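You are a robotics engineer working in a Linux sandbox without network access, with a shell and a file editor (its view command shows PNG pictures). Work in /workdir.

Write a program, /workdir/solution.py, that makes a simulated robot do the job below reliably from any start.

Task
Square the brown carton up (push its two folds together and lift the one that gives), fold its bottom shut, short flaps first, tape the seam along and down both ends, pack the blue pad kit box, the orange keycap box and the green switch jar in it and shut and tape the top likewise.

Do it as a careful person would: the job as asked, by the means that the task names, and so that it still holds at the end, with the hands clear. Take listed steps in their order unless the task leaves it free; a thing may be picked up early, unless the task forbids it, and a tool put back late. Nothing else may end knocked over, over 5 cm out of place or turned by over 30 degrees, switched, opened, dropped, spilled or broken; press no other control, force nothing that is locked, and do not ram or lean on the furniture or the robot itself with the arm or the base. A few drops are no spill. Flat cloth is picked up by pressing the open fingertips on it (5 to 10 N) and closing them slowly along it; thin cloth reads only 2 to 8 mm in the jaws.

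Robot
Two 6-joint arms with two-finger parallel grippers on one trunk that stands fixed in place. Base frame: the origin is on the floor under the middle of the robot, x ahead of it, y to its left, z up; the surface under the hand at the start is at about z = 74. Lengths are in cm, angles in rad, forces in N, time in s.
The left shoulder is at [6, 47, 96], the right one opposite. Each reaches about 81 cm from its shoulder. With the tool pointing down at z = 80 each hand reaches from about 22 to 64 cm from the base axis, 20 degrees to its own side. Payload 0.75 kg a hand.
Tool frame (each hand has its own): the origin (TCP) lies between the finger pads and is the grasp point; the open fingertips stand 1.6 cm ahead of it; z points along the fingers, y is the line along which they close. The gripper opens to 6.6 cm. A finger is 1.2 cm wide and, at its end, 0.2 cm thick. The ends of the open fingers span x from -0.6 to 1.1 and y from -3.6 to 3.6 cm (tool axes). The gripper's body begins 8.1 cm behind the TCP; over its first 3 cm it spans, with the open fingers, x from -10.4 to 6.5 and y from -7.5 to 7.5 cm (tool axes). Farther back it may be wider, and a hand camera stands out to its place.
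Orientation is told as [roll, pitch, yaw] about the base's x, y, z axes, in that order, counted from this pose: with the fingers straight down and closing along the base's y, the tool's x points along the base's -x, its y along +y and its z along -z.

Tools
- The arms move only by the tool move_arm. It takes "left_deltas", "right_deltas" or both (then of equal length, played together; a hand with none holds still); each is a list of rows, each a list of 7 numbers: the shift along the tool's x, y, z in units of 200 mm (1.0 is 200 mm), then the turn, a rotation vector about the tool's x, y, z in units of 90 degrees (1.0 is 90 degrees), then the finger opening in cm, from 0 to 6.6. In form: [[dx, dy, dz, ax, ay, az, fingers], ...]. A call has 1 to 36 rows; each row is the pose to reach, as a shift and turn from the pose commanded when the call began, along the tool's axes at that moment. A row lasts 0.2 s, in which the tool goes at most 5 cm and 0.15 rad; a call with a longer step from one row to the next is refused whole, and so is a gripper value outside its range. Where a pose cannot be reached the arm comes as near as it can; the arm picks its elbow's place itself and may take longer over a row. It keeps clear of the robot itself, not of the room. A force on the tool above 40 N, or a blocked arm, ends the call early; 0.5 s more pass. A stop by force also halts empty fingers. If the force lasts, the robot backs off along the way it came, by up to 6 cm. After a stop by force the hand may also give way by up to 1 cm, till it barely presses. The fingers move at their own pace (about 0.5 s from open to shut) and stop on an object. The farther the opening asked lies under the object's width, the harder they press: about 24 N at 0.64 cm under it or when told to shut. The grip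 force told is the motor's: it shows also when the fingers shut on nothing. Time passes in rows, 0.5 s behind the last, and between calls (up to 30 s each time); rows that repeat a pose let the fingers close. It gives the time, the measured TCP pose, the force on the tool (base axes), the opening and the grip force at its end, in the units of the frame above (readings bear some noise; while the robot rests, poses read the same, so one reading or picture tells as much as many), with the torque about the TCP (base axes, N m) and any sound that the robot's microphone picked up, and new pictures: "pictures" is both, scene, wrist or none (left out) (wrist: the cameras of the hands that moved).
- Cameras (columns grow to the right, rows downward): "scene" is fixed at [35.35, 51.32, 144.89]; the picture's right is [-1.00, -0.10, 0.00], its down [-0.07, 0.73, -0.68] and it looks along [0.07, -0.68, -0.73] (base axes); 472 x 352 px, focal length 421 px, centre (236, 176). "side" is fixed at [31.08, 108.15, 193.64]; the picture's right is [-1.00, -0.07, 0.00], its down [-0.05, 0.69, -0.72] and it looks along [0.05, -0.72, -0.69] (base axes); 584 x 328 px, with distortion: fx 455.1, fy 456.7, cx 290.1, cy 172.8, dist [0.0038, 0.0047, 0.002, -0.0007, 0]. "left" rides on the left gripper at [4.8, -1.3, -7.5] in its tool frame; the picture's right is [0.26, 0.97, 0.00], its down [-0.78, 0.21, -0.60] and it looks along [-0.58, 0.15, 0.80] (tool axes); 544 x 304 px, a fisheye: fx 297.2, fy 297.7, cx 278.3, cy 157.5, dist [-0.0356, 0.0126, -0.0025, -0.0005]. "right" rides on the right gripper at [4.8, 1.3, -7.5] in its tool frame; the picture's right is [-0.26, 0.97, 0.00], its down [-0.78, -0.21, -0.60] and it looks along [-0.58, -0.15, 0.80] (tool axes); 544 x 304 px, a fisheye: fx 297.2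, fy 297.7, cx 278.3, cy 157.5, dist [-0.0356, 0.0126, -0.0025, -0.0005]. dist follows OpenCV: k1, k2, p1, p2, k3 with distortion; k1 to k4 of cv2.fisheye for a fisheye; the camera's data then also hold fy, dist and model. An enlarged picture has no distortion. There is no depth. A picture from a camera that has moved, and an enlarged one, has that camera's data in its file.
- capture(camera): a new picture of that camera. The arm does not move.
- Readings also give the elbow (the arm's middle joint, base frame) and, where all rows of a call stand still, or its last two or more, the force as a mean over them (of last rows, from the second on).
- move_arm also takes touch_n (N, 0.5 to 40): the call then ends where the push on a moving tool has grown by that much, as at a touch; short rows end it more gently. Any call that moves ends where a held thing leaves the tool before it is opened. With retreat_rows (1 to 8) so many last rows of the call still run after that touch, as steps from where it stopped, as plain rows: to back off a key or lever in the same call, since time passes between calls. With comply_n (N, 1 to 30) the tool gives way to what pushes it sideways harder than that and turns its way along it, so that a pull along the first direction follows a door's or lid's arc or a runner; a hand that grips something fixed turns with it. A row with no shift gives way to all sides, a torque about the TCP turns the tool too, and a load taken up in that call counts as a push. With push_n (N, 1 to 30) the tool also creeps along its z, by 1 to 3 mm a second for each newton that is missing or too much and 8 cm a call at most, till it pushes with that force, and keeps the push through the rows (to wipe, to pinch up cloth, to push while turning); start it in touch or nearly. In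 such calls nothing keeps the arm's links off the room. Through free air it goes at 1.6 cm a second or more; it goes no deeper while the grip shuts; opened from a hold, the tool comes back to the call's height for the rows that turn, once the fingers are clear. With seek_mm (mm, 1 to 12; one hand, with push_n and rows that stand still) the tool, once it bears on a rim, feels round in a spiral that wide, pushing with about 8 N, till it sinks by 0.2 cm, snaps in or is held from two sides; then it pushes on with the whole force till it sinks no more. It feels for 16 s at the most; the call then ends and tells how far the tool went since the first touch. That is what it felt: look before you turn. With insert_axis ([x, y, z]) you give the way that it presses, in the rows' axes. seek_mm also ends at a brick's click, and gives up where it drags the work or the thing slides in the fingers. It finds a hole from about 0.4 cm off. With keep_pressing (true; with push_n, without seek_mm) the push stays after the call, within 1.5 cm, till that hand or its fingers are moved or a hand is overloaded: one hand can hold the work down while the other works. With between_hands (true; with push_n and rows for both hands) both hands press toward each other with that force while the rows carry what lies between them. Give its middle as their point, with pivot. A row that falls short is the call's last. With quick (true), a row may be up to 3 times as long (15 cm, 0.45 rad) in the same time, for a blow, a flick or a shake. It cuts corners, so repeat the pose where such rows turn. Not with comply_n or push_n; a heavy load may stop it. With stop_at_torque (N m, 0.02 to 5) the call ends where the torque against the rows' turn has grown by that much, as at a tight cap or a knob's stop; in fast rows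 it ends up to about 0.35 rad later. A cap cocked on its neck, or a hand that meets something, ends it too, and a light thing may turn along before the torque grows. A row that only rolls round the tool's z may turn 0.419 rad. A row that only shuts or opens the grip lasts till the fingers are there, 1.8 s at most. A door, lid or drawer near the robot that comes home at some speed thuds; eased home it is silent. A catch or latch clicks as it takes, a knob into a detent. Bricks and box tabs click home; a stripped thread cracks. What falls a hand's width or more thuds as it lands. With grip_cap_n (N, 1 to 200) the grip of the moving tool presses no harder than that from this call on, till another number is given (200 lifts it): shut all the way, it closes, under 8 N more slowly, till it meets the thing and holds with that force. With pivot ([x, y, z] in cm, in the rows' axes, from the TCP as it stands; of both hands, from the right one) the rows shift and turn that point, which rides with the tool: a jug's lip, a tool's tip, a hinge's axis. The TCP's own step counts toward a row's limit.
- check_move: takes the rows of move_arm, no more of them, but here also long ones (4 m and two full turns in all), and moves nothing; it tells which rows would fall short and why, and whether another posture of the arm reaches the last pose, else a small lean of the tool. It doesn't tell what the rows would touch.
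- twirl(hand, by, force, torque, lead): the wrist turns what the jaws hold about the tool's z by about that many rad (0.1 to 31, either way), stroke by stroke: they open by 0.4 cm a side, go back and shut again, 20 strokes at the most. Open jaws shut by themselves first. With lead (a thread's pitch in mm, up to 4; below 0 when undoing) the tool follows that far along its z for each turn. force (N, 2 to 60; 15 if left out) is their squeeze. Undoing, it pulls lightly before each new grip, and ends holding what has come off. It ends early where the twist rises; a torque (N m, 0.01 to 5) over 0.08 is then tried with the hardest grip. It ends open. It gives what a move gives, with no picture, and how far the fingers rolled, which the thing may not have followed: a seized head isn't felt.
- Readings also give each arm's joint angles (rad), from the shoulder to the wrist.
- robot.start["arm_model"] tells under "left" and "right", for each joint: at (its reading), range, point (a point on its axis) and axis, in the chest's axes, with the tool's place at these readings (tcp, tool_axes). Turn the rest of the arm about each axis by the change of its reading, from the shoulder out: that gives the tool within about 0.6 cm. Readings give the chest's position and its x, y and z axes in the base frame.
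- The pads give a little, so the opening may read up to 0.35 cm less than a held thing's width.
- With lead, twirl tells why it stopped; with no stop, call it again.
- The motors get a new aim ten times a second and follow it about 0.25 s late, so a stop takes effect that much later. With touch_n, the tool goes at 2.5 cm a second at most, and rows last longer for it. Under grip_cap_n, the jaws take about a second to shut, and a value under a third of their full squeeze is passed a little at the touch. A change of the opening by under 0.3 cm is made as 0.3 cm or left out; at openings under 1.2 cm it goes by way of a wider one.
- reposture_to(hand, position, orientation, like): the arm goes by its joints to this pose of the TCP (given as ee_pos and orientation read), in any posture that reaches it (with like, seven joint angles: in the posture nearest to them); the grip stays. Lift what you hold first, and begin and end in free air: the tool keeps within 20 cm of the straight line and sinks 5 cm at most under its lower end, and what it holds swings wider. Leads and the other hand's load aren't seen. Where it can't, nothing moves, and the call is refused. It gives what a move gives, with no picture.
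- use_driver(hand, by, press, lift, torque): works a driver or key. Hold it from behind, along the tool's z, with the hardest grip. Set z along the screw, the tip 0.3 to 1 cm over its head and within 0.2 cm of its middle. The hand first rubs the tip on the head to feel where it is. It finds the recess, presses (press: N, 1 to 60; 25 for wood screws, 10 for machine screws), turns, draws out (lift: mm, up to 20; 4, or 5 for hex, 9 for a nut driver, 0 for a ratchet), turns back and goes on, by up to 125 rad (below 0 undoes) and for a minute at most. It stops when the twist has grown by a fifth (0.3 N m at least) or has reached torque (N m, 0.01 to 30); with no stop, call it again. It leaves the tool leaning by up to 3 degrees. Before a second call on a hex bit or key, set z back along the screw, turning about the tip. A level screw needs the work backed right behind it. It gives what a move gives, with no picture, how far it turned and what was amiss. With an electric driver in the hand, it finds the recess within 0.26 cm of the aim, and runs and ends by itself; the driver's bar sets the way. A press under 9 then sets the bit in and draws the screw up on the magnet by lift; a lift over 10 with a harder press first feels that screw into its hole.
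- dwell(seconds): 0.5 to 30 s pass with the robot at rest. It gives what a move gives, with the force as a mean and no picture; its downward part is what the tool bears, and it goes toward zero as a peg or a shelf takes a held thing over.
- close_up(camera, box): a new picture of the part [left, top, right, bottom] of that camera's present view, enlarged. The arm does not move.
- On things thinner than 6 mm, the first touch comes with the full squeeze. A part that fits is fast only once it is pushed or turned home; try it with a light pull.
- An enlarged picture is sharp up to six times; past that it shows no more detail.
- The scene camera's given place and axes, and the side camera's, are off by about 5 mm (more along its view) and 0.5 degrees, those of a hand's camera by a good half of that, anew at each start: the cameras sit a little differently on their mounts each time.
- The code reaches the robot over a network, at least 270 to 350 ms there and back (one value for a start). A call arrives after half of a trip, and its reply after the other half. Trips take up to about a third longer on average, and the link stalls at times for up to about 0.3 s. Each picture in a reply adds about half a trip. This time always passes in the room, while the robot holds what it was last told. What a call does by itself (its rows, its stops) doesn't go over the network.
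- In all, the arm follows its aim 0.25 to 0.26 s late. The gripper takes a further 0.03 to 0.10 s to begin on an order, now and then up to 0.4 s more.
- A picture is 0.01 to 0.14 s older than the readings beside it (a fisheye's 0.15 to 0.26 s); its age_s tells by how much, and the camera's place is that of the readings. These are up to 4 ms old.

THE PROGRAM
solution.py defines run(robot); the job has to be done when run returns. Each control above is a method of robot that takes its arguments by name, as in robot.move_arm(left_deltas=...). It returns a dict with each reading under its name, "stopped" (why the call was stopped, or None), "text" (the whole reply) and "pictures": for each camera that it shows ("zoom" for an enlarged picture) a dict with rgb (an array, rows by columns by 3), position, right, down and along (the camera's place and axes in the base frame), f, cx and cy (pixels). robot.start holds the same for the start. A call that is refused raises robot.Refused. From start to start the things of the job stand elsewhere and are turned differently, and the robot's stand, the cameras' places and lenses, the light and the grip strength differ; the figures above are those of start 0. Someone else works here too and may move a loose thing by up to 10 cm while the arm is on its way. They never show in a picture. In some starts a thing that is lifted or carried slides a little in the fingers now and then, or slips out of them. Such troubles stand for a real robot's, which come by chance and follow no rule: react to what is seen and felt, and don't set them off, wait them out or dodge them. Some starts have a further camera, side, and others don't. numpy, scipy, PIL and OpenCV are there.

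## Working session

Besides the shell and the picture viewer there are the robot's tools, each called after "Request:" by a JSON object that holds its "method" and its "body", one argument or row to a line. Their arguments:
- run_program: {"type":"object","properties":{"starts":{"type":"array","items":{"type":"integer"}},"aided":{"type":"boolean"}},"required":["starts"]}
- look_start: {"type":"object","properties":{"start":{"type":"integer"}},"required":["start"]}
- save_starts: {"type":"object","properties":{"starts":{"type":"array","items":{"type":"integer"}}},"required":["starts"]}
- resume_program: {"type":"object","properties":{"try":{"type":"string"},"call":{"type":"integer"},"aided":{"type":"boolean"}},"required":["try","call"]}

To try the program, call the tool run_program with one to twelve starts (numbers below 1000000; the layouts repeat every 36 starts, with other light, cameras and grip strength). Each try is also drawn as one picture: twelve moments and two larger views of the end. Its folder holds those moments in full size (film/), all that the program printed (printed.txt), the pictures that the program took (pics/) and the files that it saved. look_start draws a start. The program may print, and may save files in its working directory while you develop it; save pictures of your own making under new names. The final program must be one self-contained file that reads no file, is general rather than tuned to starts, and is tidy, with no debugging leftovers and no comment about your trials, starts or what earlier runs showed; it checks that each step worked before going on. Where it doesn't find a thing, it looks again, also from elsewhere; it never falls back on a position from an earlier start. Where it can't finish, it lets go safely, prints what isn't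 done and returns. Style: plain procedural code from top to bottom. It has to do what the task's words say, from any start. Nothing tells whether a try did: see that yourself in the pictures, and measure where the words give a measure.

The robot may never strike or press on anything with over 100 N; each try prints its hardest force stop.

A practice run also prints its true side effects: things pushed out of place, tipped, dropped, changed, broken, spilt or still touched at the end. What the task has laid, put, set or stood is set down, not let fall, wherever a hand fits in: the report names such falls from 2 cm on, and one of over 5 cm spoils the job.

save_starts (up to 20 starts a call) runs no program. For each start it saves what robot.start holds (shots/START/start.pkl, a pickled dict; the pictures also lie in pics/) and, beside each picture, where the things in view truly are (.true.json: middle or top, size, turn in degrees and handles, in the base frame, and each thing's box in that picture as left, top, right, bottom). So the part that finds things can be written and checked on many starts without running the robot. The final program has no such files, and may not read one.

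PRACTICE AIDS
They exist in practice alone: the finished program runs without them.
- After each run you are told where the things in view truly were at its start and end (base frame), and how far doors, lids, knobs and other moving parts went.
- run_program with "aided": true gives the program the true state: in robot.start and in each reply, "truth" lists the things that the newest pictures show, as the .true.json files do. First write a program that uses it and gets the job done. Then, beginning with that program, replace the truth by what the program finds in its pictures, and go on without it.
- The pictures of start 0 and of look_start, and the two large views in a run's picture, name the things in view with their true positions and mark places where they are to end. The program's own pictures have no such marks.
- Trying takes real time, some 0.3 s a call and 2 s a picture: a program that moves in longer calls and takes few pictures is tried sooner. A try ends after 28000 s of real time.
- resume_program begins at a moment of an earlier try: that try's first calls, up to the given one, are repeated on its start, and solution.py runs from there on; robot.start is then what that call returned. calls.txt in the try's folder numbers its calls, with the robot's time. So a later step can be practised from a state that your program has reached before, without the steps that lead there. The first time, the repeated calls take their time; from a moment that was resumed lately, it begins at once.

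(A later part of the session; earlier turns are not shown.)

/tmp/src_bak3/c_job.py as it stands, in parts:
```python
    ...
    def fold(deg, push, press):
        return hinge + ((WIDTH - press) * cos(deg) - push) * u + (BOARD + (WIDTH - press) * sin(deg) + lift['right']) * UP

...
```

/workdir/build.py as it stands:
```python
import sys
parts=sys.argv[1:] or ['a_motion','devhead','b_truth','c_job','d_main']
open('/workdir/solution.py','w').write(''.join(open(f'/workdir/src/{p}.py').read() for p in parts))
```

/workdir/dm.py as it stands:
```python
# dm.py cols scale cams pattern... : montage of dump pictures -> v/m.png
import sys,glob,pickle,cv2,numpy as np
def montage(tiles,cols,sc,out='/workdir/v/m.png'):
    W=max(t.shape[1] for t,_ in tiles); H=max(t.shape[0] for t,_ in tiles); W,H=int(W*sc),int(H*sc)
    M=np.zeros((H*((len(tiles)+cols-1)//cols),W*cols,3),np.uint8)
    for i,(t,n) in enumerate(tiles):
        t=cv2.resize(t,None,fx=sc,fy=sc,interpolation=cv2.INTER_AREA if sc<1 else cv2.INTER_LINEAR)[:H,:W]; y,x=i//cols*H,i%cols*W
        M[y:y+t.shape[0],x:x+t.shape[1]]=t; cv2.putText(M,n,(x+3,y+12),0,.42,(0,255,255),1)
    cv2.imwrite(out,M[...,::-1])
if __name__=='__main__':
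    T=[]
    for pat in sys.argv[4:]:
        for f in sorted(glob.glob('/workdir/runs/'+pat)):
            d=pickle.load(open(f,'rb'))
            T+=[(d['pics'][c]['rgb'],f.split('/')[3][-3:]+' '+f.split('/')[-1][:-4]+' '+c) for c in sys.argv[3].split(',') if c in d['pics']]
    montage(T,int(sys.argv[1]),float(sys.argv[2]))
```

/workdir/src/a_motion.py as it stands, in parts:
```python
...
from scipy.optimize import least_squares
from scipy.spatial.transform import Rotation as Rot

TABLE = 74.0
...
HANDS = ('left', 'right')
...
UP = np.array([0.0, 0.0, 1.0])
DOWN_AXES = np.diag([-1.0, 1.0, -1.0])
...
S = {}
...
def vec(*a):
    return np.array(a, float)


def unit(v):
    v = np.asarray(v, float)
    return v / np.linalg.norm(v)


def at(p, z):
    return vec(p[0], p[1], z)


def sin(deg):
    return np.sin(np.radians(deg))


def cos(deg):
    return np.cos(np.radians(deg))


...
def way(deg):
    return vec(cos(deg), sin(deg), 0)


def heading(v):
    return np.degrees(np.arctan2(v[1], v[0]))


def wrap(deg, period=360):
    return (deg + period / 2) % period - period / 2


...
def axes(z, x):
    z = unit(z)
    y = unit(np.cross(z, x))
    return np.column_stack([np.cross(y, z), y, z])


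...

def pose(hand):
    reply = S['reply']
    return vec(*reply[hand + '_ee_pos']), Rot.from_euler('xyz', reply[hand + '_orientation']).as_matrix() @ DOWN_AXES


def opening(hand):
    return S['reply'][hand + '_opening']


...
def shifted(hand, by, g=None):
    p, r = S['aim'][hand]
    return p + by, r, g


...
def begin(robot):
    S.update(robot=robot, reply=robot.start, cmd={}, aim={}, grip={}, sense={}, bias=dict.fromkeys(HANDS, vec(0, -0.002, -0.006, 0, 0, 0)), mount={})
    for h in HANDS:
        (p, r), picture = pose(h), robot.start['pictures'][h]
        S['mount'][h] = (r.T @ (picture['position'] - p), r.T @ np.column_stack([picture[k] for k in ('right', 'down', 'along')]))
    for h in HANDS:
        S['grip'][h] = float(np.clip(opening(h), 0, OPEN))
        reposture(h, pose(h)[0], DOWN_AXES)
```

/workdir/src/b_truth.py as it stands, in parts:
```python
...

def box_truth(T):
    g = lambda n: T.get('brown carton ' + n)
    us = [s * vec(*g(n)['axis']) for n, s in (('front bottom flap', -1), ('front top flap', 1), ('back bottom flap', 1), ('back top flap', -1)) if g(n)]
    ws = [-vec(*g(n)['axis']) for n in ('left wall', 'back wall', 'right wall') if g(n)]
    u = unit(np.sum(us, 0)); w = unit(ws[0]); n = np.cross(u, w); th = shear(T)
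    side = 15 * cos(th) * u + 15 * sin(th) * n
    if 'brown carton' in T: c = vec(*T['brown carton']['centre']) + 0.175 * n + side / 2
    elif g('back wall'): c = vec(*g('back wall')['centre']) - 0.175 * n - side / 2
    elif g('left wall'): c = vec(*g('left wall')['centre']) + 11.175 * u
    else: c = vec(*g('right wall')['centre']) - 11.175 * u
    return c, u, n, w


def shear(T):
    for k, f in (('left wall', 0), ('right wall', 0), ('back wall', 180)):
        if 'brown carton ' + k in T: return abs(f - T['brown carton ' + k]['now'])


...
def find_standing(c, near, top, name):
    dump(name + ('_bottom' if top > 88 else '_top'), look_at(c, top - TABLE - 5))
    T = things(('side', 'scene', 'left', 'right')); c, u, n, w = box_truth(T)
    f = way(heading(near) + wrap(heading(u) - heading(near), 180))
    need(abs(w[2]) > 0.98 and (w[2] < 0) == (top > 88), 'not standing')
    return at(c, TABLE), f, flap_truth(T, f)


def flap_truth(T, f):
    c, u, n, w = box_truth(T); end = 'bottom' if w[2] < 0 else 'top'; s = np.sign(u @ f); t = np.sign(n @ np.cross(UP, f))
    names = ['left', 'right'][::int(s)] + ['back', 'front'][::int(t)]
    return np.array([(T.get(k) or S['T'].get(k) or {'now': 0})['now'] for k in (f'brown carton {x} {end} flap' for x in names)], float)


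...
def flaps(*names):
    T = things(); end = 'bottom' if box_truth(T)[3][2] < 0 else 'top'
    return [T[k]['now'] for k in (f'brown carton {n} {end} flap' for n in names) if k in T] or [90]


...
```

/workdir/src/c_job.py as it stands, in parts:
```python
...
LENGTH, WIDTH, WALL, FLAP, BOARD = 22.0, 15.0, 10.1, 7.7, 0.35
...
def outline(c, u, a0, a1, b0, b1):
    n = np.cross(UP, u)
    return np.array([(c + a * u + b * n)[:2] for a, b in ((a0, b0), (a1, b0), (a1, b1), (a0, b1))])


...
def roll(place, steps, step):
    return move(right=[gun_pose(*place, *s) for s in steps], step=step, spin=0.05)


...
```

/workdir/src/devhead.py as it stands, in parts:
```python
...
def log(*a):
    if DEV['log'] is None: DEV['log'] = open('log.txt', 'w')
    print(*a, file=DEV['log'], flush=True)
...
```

View /workdir/v/m.png

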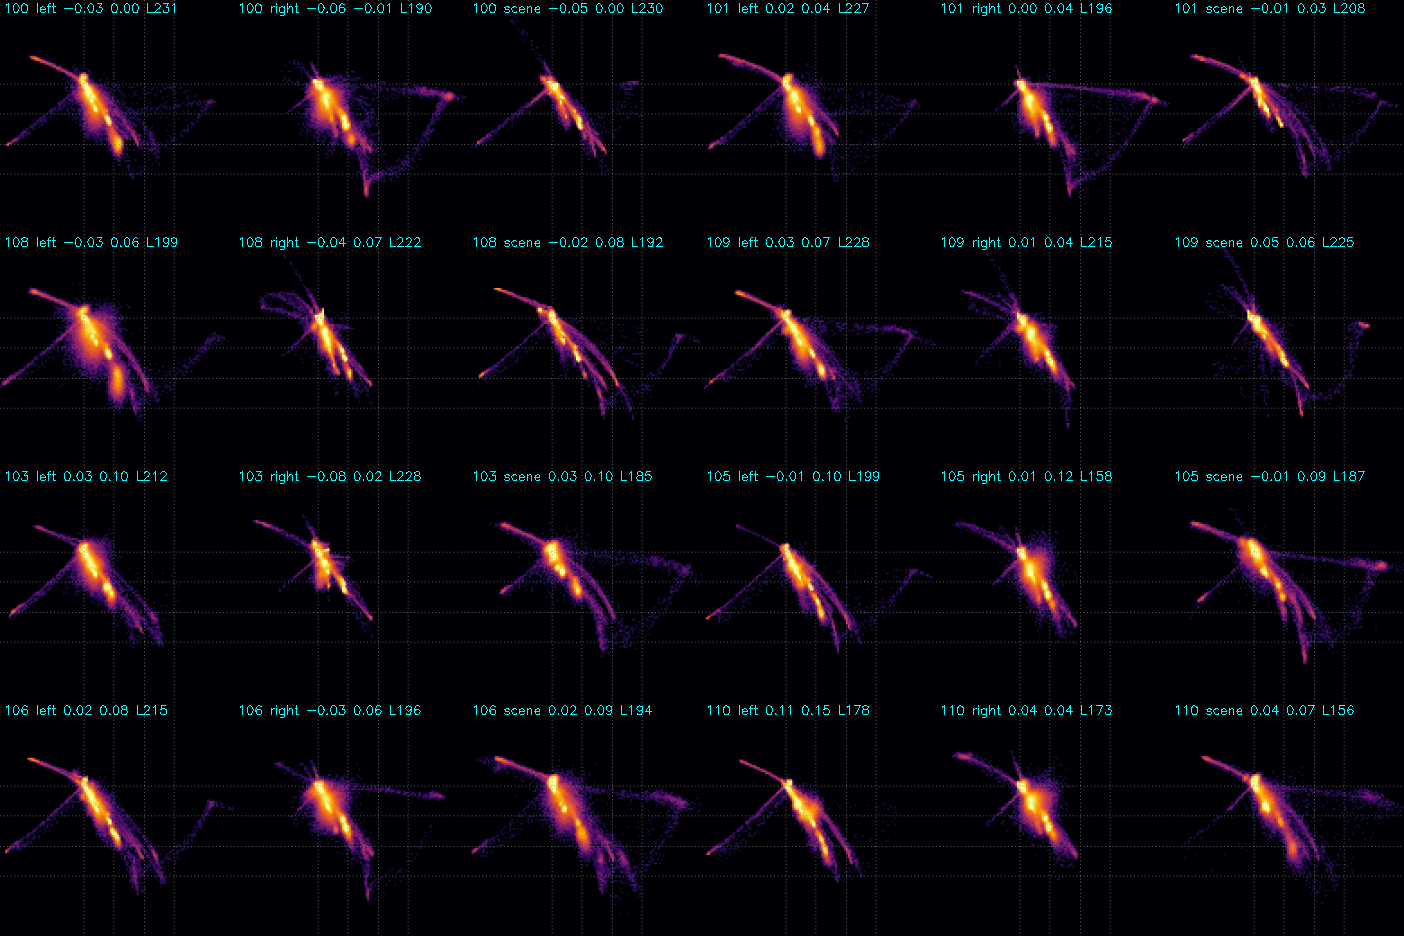

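```bash
cd /workdir && cat > src/b_vision.py <<'E'


# ---------------------------------------------------------------- pictures

FINGER = np.array([(x, y, z) for z, xs, ys in ((1.8, (-0.4, 1.2), (-0.25, 0.5)), (-5.4, (-2.9, 3.4), (0.3, 3.6))) for x in xs for y in ys])


def ramp(x, zero, one):
    return np.clip((x - zero) / (one - zero), 0, 1)


def project(view, points):
    local = (points - view['place']) @ view['axes']
    return view['centre'] + view['f'] * local[..., :2] / np.maximum(local[..., 2:], 0.5)


def on_plane(view, pixels, z):
    rays = np.concatenate([(pixels - view['centre']) / view['f'], np.ones_like(pixels[..., :1])], -1) @ view['axes'].T
    return view['place'] + rays * (z - view['place'][2]) / np.minimum(rays[..., 2:], -0.02)


def sample(image, pixels):
    flat = np.clip(pixels, -9, 9999).reshape(-1, 2).astype(np.float32)
    rows = np.resize(flat, (len(flat) // 1000 + 1, 1000, 2))
    values = cv2.remap(image, rows, None, cv2.INTER_LINEAR).reshape(-1, *image.shape[2:])
    return values[:len(flat)].reshape(*pixels.shape[:-1], *image.shape[2:])


def cover(view, parts, scale=1.0):
    """The mask of these convex parts in the view."""
    mask = np.zeros(np.round(np.array(view['seen'].shape) * scale).astype(int), np.uint8)
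    for part in parts:
        cv2.fillConvexPoly(mask, cv2.convexHull(np.round(16 * (scale * (project(view, part) + 0.5) - 0.5)).astype(np.int32)), 1, shift=4)
    return mask


def make_view(name, reply):
    """A picture without distortion, its camera, and for each colour a map of where it shows."""
    picture = reply['pictures'][name]
    rgb, f, centre = picture['rgb'].astype(np.float32), picture['f'], vec(picture['cx'], picture['cy']) - 0.5
    seen = np.ones(rgb.shape[:2], np.float32)
    view = dict(name=name, place=vec(*picture['position']), axes=np.column_stack([picture[k] for k in ('right', 'down', 'along')]), f=f)
    if picture.get('model') == 'fisheye':
        lens = np.array([[f, 0, centre[0]], [0, picture['fy'], centre[1]], [0, 0, 1]])
        centre = vec(360, 200)
        maps = cv2.fisheye.initUndistortRectifyMap(lens, vec(*picture['dist']), np.eye(3), np.array([[f, 0, 360], [0, f, 200], [0, 0, 1.0]]), (720, 400), cv2.CV_32FC1)
        rgb, seen = cv2.remap(rgb, *maps, cv2.INTER_CUBIC, borderMode=cv2.BORDER_REPLICATE).clip(0, 255), cv2.remap(seen, *maps, cv2.INTER_NEAREST)
    view.update(centre=centre, seen=seen, pivot=view['place'], tool=view['axes'])
    if name in HANDS:
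        p, r = reading(reply, name)
        view.update(pivot=p, tool=r)
        seen[cover(view, [p + ((FINGER + (0, reply[name + '_opening'] / 2, 0)) * (1, side, 1)) @ r.T for side in (-1, 1)]) > 0] = 0
    logs = np.log(cv2.GaussianBlur(rgb, (0, 0), 0.8) + 4)
    light, a, b = logs.mean(2), logs[..., 0] - logs[..., 1], logs[..., 1] - logs[..., 2]
    grey = (seen > 0) & (light > 4.7) & (np.hypot(a, b - 0.05) < 0.18) & (rgb.max(2) < 252)
    if grey.sum() > S['white'].get(name, (0,))[0]:
        S['white'][name] = (grey.sum(), np.median(a[grey]), np.median(b[grey]), np.median(light[grey]))
    _, a0, b0, light0 = S['white'].get(name, (0, 0, 0.05, 5.3))
    a, b, light = a - a0, b - b0, light - light0
    dark = cv2.morphologyEx(((light < -1.05) & (abs(cv2.blur(a, (3, 3))) < 0.13)).astype(np.uint8), cv2.MORPH_OPEN, np.ones((3, 3)))
    view.update(rgb=cv2.GaussianBlur(rgb, (0, 0), 0.6), light=light, a=a, b=b, clear=seen * (1 - dark),
                brown=ramp(a, 0.09, 0.18) * ramp(b, 0.1, 0.22) * ramp(a, 0.52, 0.42) * (1 - dark),
                orange=ramp(a, 0.3, 0.4) * ramp(b, 0.3, 0.42), red=ramp(a - b, 0.2, 0.4) * ramp(a, 0.35, 0.5),
                blue=ramp(a, -0.12, -0.26) * ramp(b, 0.02, -0.08), green=ramp(a, -0.15, -0.3) * ramp(b, 0.1, 0.25))
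    return view


def corrected(view, error):
    """The view with its camera turned about the hand, or itself, and shifted."""
    m = view['tool'] @ Rot.from_rotvec(np.radians(error[:3])).as_matrix() @ view['tool'].T
    return view | dict(axes=m @ view['axes'], place=view['pivot'] + m @ (view['place'] - view['pivot']) + error[3:])


# ---------------------------------------------------------------- fitting a model's edges to pictures

def block(origin, *sides):
    return origin + np.array([(i, j, k) for i in (0, 1) for j in (0, 1) for k in (0, 1)]) @ np.array(sides)


def drum(centre, axis, radius):
    ring = axes(axis, vec(0.6, 0.5, 0.62)) @ np.array([way(a) for a in range(0, 360, 18)]).T
    return np.vstack([centre + radius * ring.T + side * axis / 2 for side in (-1, 1)])


def contours(view, parts, spacing=5):
    """Points on the parts' visible contours: as blends of two corners, with their outward normal, and whether they are on the whole's outline."""
    corners, starts = np.vstack(parts), np.cumsum([0] + [len(part) for part in parts])
    pixels, rows = project(view, corners), []
    for k in range(len(parts)):
        hull = starts[k] + cv2.convexHull(pixels[starts[k]:starts[k + 1]].astype(np.float32), returnPoints=False).ravel()
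        for i, j in zip(hull, np.roll(hull, -1)):
            side = pixels[j] - pixels[i]
            n = int(min(np.linalg.norm(side) / spacing + 0.6, 60))
            rows += [(i, j, (m + 0.5) / n, k, *unit((side[1], -side[0]))) for m in range(n)]
    rows = np.array(rows).reshape(-1, 6)
    ends, t, owner, normal = rows[:, :2].astype(int), rows[:, 2:3], rows[:, 3].astype(int), rows[:, 4:]
    rays = corners[ends[:, 0]] * (1 - t) + corners[ends[:, 1]] * t - view['place']
    points = project(view, view['place'] + rays)
    keep = sample(view['clear'], points) > 0.9
    for k, part in enumerate(parts):
        planes = ConvexHull(part).equations
        slope, room = rays @ planes[:, :3].T, -planes[:, :3] @ view['place'] - planes[:, 3]
        reach = room / np.where(abs(slope) < 1e-9, 1e-9, slope)
        enter, leave = np.where(slope < 0, reach, 0).max(1), np.where(slope >= 0, reach, 9).min(1)
        keep &= (owner == k) | (enter > leave) | (enter > 1 - 0.1 / np.linalg.norm(rays, axis=1))
    mask = cover(view, parts).astype(np.float32)
    outer = sample(mask, points + 2.5 * normal) + sample(mask, points + 5 * normal) < 0.5
    return dict(ends=ends[keep], t=t[keep], owner=owner[keep], normal=normal[keep], outer=outer[keep], pixels=points[keep])


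def match_edges(view, points, colours, reach):
    """For each contour point the best edge along its normal: how far off it is and how sure."""
    steps = np.arange(-reach - 3, reach + 4)
    lines = points['pixels'][:, None] + steps[:, None] * points['normal'][:, None]
    rgb, clear, own = sample(view['rgb'], lines), sample(view['clear'], lines), np.zeros(lines.shape[:2])
    for colour in set(colours):
        mine = np.array(colours)[points['owner']] == colour
        own[mine] = sample(view[colour], lines[mine])
    change = np.linalg.norm(rgb[:, 4:-2] - rgb[:, 2:-4], axis=2)
    sharp = ramp(change / (rgb.mean((1, 2))[:, None] + 30), 0.04, 0.3)
    peak = (change >= np.roll(change, 1, 1)) & (change >= np.roll(change, -1, 1))
    fitting = np.where(points['outer'][:, None], ramp(own[:, :-6] - own[:, 6:], 0.1, 0.7), 0.6 * own[:, :-6] * own[:, 6:])
    sure = sharp * peak * fitting * clear[:, :-6] * clear[:, 6:]
    sure[:, [0, -1]] = 0
    n, best = np.arange(len(sure)), np.argmax(sure * np.exp(-0.7 * (steps[3:-3] / reach) ** 2), axis=1).clip(1, 2 * reach - 1)
    before, top, after = (change[n, best + k] for k in (-1, 0, 1))
    return steps[3:-3][best] + ((after - before) / (4 * top - 2 * before - 2 * after + 1e-6)).clip(-0.5, 0.5), sure[n, best]


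def best_shift(view, parts, colour, reach):
    """The shift in the picture, up to reach pixels, at which the parts best cover a patch of this colour; and how well they do."""
    inside = cover(view, parts, 0.25).astype(np.float32)
    rim = cv2.dilate(inside, np.ones((7, 7))) - inside
    x, y, w, h = cv2.boundingRect((inside + rim).astype(np.uint8))
    if not w:
        return np.zeros(2), 0.0
    shows = cv2.resize((2 * view[colour] - 1) * view['clear'], inside.shape[::-1], interpolation=cv2.INTER_AREA)
    n = int(reach / 4)
    scores = cv2.matchTemplate(np.pad(shows, n)[y:y + h + 2 * n, x:x + w + 2 * n], (inside - 0.7 * rim)[y:y + h, x:x + w], cv2.TM_CCORR)
    spot = np.unravel_index(scores.argmax(), scores.shape)
    return 4.0 * (vec(*spot[::-1]) - n), scores.max() * (4 * np.linalg.norm(parts[0][0] - view['place']) / view['f']) ** 2


def solve(views, model, state, prior, spread, targets):
    """Least squares over the model's values and each camera's error, so that the contour points come onto their targets."""
    free, n = np.flatnonzero(spread > 0), len(state) - 6 * len(views)

    def residuals(x):
        state[free] = x
        corners, out = np.vstack(model(state[:n])), [(x - prior[free]) / spread[free]]
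        for k, (view, (points, goal, weight)) in enumerate(zip(views, targets)):
            moved = corners[points['ends'][:, 0]] * (1 - points['t']) + corners[points['ends'][:, 1]] * points['t']
            miss = np.sum((project(corrected(view, state[n + 6 * k:n + 6 * k + 6]), moved) - goal) * points['normal'], 1)
            out.append(miss * weight)
        return np.concatenate(out)

    state[free] = least_squares(residuals, state[free], x_scale=spread[free], max_nfev=3).x


def fit(views, model, colours, guess, spread, search=0, reaches=(14, 9, 6, 4, 3), errors=None):
    """Moves the model until its contours lie on the pictures' edges. Gives its values, the share of its outline that was found, and the cameras' errors."""
    n = len(guess)
    prior = np.concatenate([guess] + [view['error'] for view in views])
    spread = np.concatenate([spread] + [view['doubt'] for view in views])
    state = prior.copy() if errors is None else np.concatenate([guess, np.ravel(errors)])
    for reach in ([0] if search else []) + list(reaches):
        parts, targets, found, total = model(state[:n]), [], 0, 1e-6
        for view, error in zip(views, state[n:].reshape(-1, 6)):
            view = corrected(view, error)
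            points = contours(view, parts)
            if reach:
                off, sure = match_edges(view, points, colours, reach)
                goal, weight = points['pixels'] + off[:, None] * points['normal'], np.sqrt(sure / (1 + (2.5 * off / reach) ** 2)) / (0.6 * reach)
                found, total = found + np.sum((sure > 0.2) * (abs(off) < 1.6) * points['outer']), total + np.sum(points['outer'])
            else:
                shift, score = best_shift(view, parts, colours[0], search * view['f'] / np.linalg.norm(parts[0][0] - view['place']))
                goal, weight = points['pixels'] + shift, points['outer'] * (score > 0) / 20
            targets.append((points, goal, weight))
        solve(views, model, state, prior, spread, targets)
    return state[:n], found / total, state[n:].reshape(-1, 6)


# ---------------------------------------------------------------- the carton

def carton_parts(c, u, w, angle, flaps):
    """Walls and flaps of the carton about its middle; the flaps at its +w end, short ones first, have these angles, those at the other end the last one."""
    n = np.cross(w, u)
    slant = WIDTH * (cos(angle) * u + sin(angle) * n)
    a = c - (LENGTH * u + slant) / 2
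    sides = [(a + slant, -slant), (a + LENGTH * u, slant), (a + LENGTH * u + slant, -LENGTH * u), (a, LENGTH * u)]
    walls, upper, lower = [], [], []
    for k, (start, side) in enumerate(sides):
        out, half = unit(np.cross(side, w)), WALL / 2 - BOARD * (k < 2)
        walls.append(block(start - half * w, side, 2 * half * w, BOARD * out))
        start, side = start + 0.3 * (k < 2) * unit(side), side - 0.6 * (k < 2) * unit(side)
        for parts, end, bend in ((upper, w, flaps[k]), (lower, -w, flaps[4])):
            parts.append(block(start + half * end, side, (FLAP - 0.1 * (k < 2)) * (cos(bend) * end - sin(bend) * out), BOARD * (cos(bend) * out + sin(bend) * end)))
    return walls + upper + lower


def lying(x):
    """The tube on its front wall: that wall's middle, its direction, and the angle at the left fold."""
    u = way(x[2])
    return carton_parts(at(x, TABLE + BOARD) + WIDTH / 2 * (cos(x[3]) * u + sin(x[3]) * UP), u, np.cross(u, UP), x[3], np.zeros(5))


def standing(x):
    """The carton on end: middle, seam direction, shear, angles of the near, far, left and right flap, and of those below."""
    rise = FLAP if x[8] < 45 else BOARD
    return carton_parts(at(x, TABLE + rise + WALL / 2), way(x[2]), UP, x[3], x[4:])
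E
python3 - <<'E'
s=open('/workdir/src/a_motion.py').read()
s=s.replace("from scipy.spatial.transform","from scipy.spatial import ConvexHull\nfrom scipy.spatial.transform")
s=s.replace('''def pose(hand):
    reply = S['reply']
    return vec''','''def pose(hand):
    return reading(S['reply'], hand)


def reading(reply, hand):
    return vec''')
s=s.replace("S.update(robot=robot, reply=robot.start,","S.update(robot=robot, reply=robot.start, white={},")
open('/workdir/src/a_motion.py','w').write(s)
E
cat > vt.py <<'E'
# offline vision test helpers
import sys,glob,pickle,time,os
from dm import montage
src=''.join(open(f'/workdir/src/{p}.py').read() for p in ('a_motion','b_vision','b_find','c_job') if os.path.exists(f'/workdir/src/{p}.py'))
exec(compile(src,'lib','exec'))
np.set_printoptions(precision=1,suppress=True,linewidth=200)
_t=open('/workdir/src/b_truth.py').read()
import re
for fn in ('box_truth','shear','flap_truth'): exec(re.search(r'def %s\(.*?\n\n\n'%fn,_t,re.S).group(0))
def runs(pat='06[45]_*'): return sorted(glob.glob('/workdir/runs/'+pat))
def files(run,pat): return sorted(glob.glob(f'{run}/data/*_{pat}.pkl'),key=lambda f:int(f.split('/')[-1].split('_')[0]))
def reply_of(d):
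    r={'pictures':d['pics']}
    for h in HANDS:
        p,R=d['pose'][h]; r[h+'_ee_pos']=p; r[h+'_orientation']=Rot.from_matrix(R@DOWN_AXES).as_euler('xyz'); r[h+'_opening']=d['opening'][h]
    return r
def load(f,cams=None):
    d=pickle.load(open(f,'rb')); r=reply_of(d); S['reply']=r; S['mount']=d['mount']; S.setdefault('T',{}).update(d['truth'])
    d['views']=[make_view(c,r) for c in d['pics'] if not cams or c in cams]; d['tag']=f.split('/')[3][-3:]+' '+f.split('/')[-1][:-4]
    return d
def fresh(run):
    S.clear(); S.update(white={},T={})
    for f in files(run,'survey?'): load(f)
def draw(view,parts,colours=None,bg=None,crop=True):
    im=(view['rgb'] if bg is None else np.dstack([view[bg]*255]*3)).astype(np.uint8).copy(); im[view['clear']<.5]=(im[view['clear']<.5]*.5+np.array([0,0,70])).astype(np.uint8)
    im=cv2.resize(im,None,fx=2,fy=2); P=contours(view,parts); off,sure=match_edges(view,P,colours or ['brown']*len(parts),3)
    for p,o,s,k in zip(P['pixels'],P['outer'],sure,off): cv2.circle(im,tuple(np.round(p*2+.5).astype(int)),2,((0,255,0) if o else (0,200,255)) if s>.2 and abs(k)<1.6 else ((255,0,0) if o else (255,0,255)),-1)
    if crop and len(P['pixels']):
        m=((P['pixels'].min(0)+P['pixels'].max(0))).astype(int); h=max(int(np.ptp(P['pixels'],axis=0).max())+30,60)
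        im=cv2.resize(cv2.getRectSubPix(im,(2*h,2*h),tuple(m.astype(float))),(400,400),interpolation=cv2.INTER_AREA)
    return im
def true_carton(d):
    T=d['truth']; c,u,n,w=box_truth(T); th=shear(T)
    if abs(w[2])<.5: return lying,np.r_[(c-7.5*cos(th)*u)[:2],heading(u),th]
    f=way(-14+wrap(heading(u)+14,180)); sh=th if np.cross(u,n)[2]>0 else 180-th
    return standing,np.r_[c[:2],heading(f),sh,flap_truth(T,f),0 if w[2]<0 else 90]
E
cat > t2.py <<'E'
from vt import *
tiles=[]
for run in runs('065_start1[01][06]'):
    fresh(run); print(run[-3:])
    for f in (files(run,'tube')[::3]+files(run,'*_bottom')+files(run,'*_top')[::3]):
        d=load(f)
        try: model,x=true_carton(d)
        except Exception as e: continue
        for v in d['views']: v['error']=np.zeros(6); v['doubt']=vec(5,5,5,1,1,1) if v['name']!='scene' else vec(.5,.5,.5,.5,.5,.5)
        t=time.time(); x2,q,E=fit(d['views'],model,['brown']*12,x,0*x,search=5)
        print(f"{d['tag'][4:]:18s} q={q:.2f}",*E,f'{time.time()-t:.1f}s')
        if '106' in run: tiles+=[(draw(corrected(v,e),model(x)),d['tag']) for v,e in zip(d['views'],E)]
montage(tiles[:24],6,.6)
E
python3 t2.py
```

```text
100
01_tube            q=0.81 [ 0.7  1.1 -3.1 -1.1  0.3 -0. ] [ 2.6  0.5 -2.8  0.4 -0.2 -0.7] [ 0.1 -0.2 -0.1 -0.3 -0.4  0.2] 0.6s
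14_tube            q=0.81 [ 0.8  1.1 -2.2 -0.7  0.5 -0.5] [ 2.7  0.4 -3.2  0.5  0.1 -0.4] [ 0.1 -0.3 -0.  -0.  -0.2 -0. ] 0.6s
17_tube            q=0.78 [ 1.4  1.8 -2.7 -0.1  0.4 -0.1] [ 3.2  0.2 -2.9  0.4  0.4 -0.7] [-0.  -0.2 -0.2 -0.2 -0.1  0.2] 0.6s
18_open_bottom     q=0.83 [ 1.3  2.4 -2.8  0.4  0.6  0.2] [ 2.3 -0.7 -2.6  0.7  0.6 -0.5] [ 0.  -0.2  0.1 -0.1  0.1 -0. ] 0.6s
19_open_bottom     q=0.83 [ 1.2  2.4 -3.2  0.2  0.4  0.2] [ 2.4 -0.6 -3.1  0.7  0.4 -0.5] [-0.1 -0.2 -0.1 -0.1  0.   0.2] 0.6s
20_shorts_bottom   q=0.75 [ 1.4  2.6 -3.8  0.4  0.3  0.2] [ 2.6 -0.3 -3.   0.6  0.5 -0.3] [-0.1 -0.3 -0.  -0.2 -0.4  0.5] 0.5s
21_longs_bottom    q=0.68 [ 0.9  1.6 -3.2 -0.2  0.4 -0.1] [ 3.3  0.1 -2.7  0.3  1.  -0.1] [-0.3 -0.2  0.1 -0.3 -0.1  0.9] 0.6s
33_taped_bottom    q=0.77 [-0.4  1.8 -3.  -0.7 -0.1 -0.3] [ 2.8  0.3 -3.4  0.9  0.8 -0.2] [-0.3 -0.2 -0.1 -0.2  0.2  0.4] 0.6s
34_open_top        q=0.79 [ 1.5  2.5 -3.2  0.2  0.3  0.5] [ 2.  -0.7 -3.4  0.8  0.1 -0.4] [-0.1 -0.2  0.  -0.1  0.   0.4] 0.5s
41_spread_top      q=0.81 [ 1.8  2.5 -2.5  0.5  0.6  0.3] [ 2.1 -0.3 -2.9  1.   0.5 -0.5] [ 0.1 -0.3  0.1 -0.2 -0.1 -0.1] 0.5s
56_spread_top      q=0.79 [ 1.8  2.6 -2.5  0.5  0.7  0.3] [ 2.1 -0.3 -2.9  1.   0.5 -0.4] [ 0.1 -0.3  0.1 -0.2 -0.1 -0.1] 0.5s
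106
01_tube            q=0.88 [-0.3  0.7  0.3 -0.1  0.2  0. ] [-1.6 -1.5  0.9 -0.3 -0.4 -0.1] [-0.1  0.2  0.5 -0.4  0.4  0.1] 0.5s
18_tube            q=0.78 [-1.5  0.3  0.  -0.8 -0.4 -0.1] [-0.9 -1.3  0.2 -0.3 -0.1 -0.4] [-0.1  0.1  0.5 -0.4  0.2  0.2] 0.6s
21_tube            q=0.92 [-0.3  0.6  0.2 -0.1  0.1 -0.1] [-0.5 -0.7  0.7 -0.5  0.2  0.1] [-0.1 -0.1  0.4 -0.5 -0.3 -0.2] 0.5s
22_open_bottom     q=0.85 [-0.4  1.5 -0.   0.3 -0.   0.3] [-1.5 -0.4  1.3 -0.1  0.   0.2] [-0.3 -0.   0.4 -0.2 -0.3  0.1] 0.5s
23_shorts_bottom   q=0.84 [-0.   1.7 -0.1  0.5 -0.   0.5] [-1.4 -0.2  1.4 -0.1 -0.   0.4] [-0.2 -0.1  0.3 -0.2 -0.4  0.1] 0.5s
24_shorts_bottom   q=0.85 [ 0.   1.7 -0.4  0.4 -0.1  0.5] [-1.9  0.2  0.8  0.3 -0.2  0.5] [-0.3 -0.1  0.3 -0.2 -0.3  0.1] 0.6s
25_longs_bottom    q=0.82 [-0.5  1.2 -0.1  0.1 -0.   0.3] [-1.3  1.   0.9  0.4  0.3  0.7] [-0.3 -0.   0.2 -0.1 -0.2  0. ] 0.6s
37_taped_bottom    q=0.83 [-0.7  2.5  0.2  0.6 -0.4  0.5] [ 0.4 -0.   0.7 -0.8  0.7  0.2] [-0.4 -0.1  0.3 -0.2 -0.3  0.2] 0.6s
38_open_top        q=0.82 [0.1 1.5 0.  0.4 0.1 0.4] [-1.8  0.4  1.1  0.2  0.   0.6] [-0.2 -0.   0.2 -0.1 -0.3  0. ] 0.6s
51_spread_top      q=0.81 [-0.5  0.6  0.2 -0.   0.2 -0. ] [-1.2 -0.2  0.8 -0.1  0.   0.3] [-0.1  0.2  0.2  0.   0.1 -0. ] 0.5s
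59_longs_top       q=0.85 [-0.2  1.6  0.   0.6 -0.1  0.5] [-1.9  1.   0.5  0.8  0.1  0.8] [-0.1 -0.   0.3 -0.  -0.2  0. ] 0.6s
110
01_tube            q=0.93 [ 1.   0.5 -0.9 -0.4  0.4  0.2] [ 1.7 -1.4  0.2 -0.1 -0.2 -0.3] [ 0.1  0.1  0.4 -0.  -0.1  0. ] 0.6s
18_tube            q=0.90 [ 0.9  1.  -1.  -0.2  0.3  0.4] [ 2.3 -1.9  0.3 -0.5  0.2 -0.6] [ 0.1  0.   0.2  0.  -0.1 -0.1] 0.6s
20_open_bottom     q=0.83 [ 1.1  1.9 -1.6  0.   0.4  0.9] [ 1.1 -1.8  0.8 -0.3  0.6  0.1] [ 0.1 -0.   0.1 -0.1 -0.1  0.3] 0.5s
21_open_bottom     q=0.87 [ 1.2  1.8 -1.5  0.1  0.4  0.8] [ 1.2 -1.6  0.9 -0.2  0.6  0.2] [ 0.1 -0.   0.1 -0.  -0.1  0.2] 0.6s
22_shorts_bottom   q=0.84 [ 1.2  2.2 -2.   0.3  0.1  1. ] [ 0.7 -1.1 -0.   0.4  0.3  0.4] [ 0.1 -0.1 -0.2 -0.1 -0.2  0.4] 0.6s
23_longs_bottom    q=0.75 [ 0.6  0.6 -1.9 -0.6  0.4  0.2] [ 2.4 -0.8  0.1 -0.5  1.1  0.5] [ 0.1 -0.  -0.1  0.  -0.2  0. ] 0.6s
35_taped_bottom    q=0.83 [-0.3  1.  -1.4 -0.7 -0.1  0.2] [ 1.6 -0.5  0.3  0.   1.   0.5] [ 0.1 -0.1 -0.1  0.1 -0.3  0.2] 0.6s
36_open_top        q=0.89 [ 1.1  2.  -1.6  0.1 -0.   1. ] [ 1.2 -1.1  0.2  0.1  0.6  0.4] [ 0.1  0.   0.1  0.1 -0.1  0.3] 0.6s
44_spread_top      q=0.76 [ 1.3  1.6 -1.3 -0.   0.3  0.8] [ 1.1 -1.3  0.7  0.   0.6  0.2] [0.1 0.1 0.  0.1 0.  0.1] 0.6s
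57_shorts_top      q=0.79 [ 2.3  2.1 -1.   0.8  0.5  0.9] [ 0.1 -1.5  0.7  0.3  0.2  0.1] [ 0.2  0.  -0.   0.   0.1  0.2] 0.5s
```

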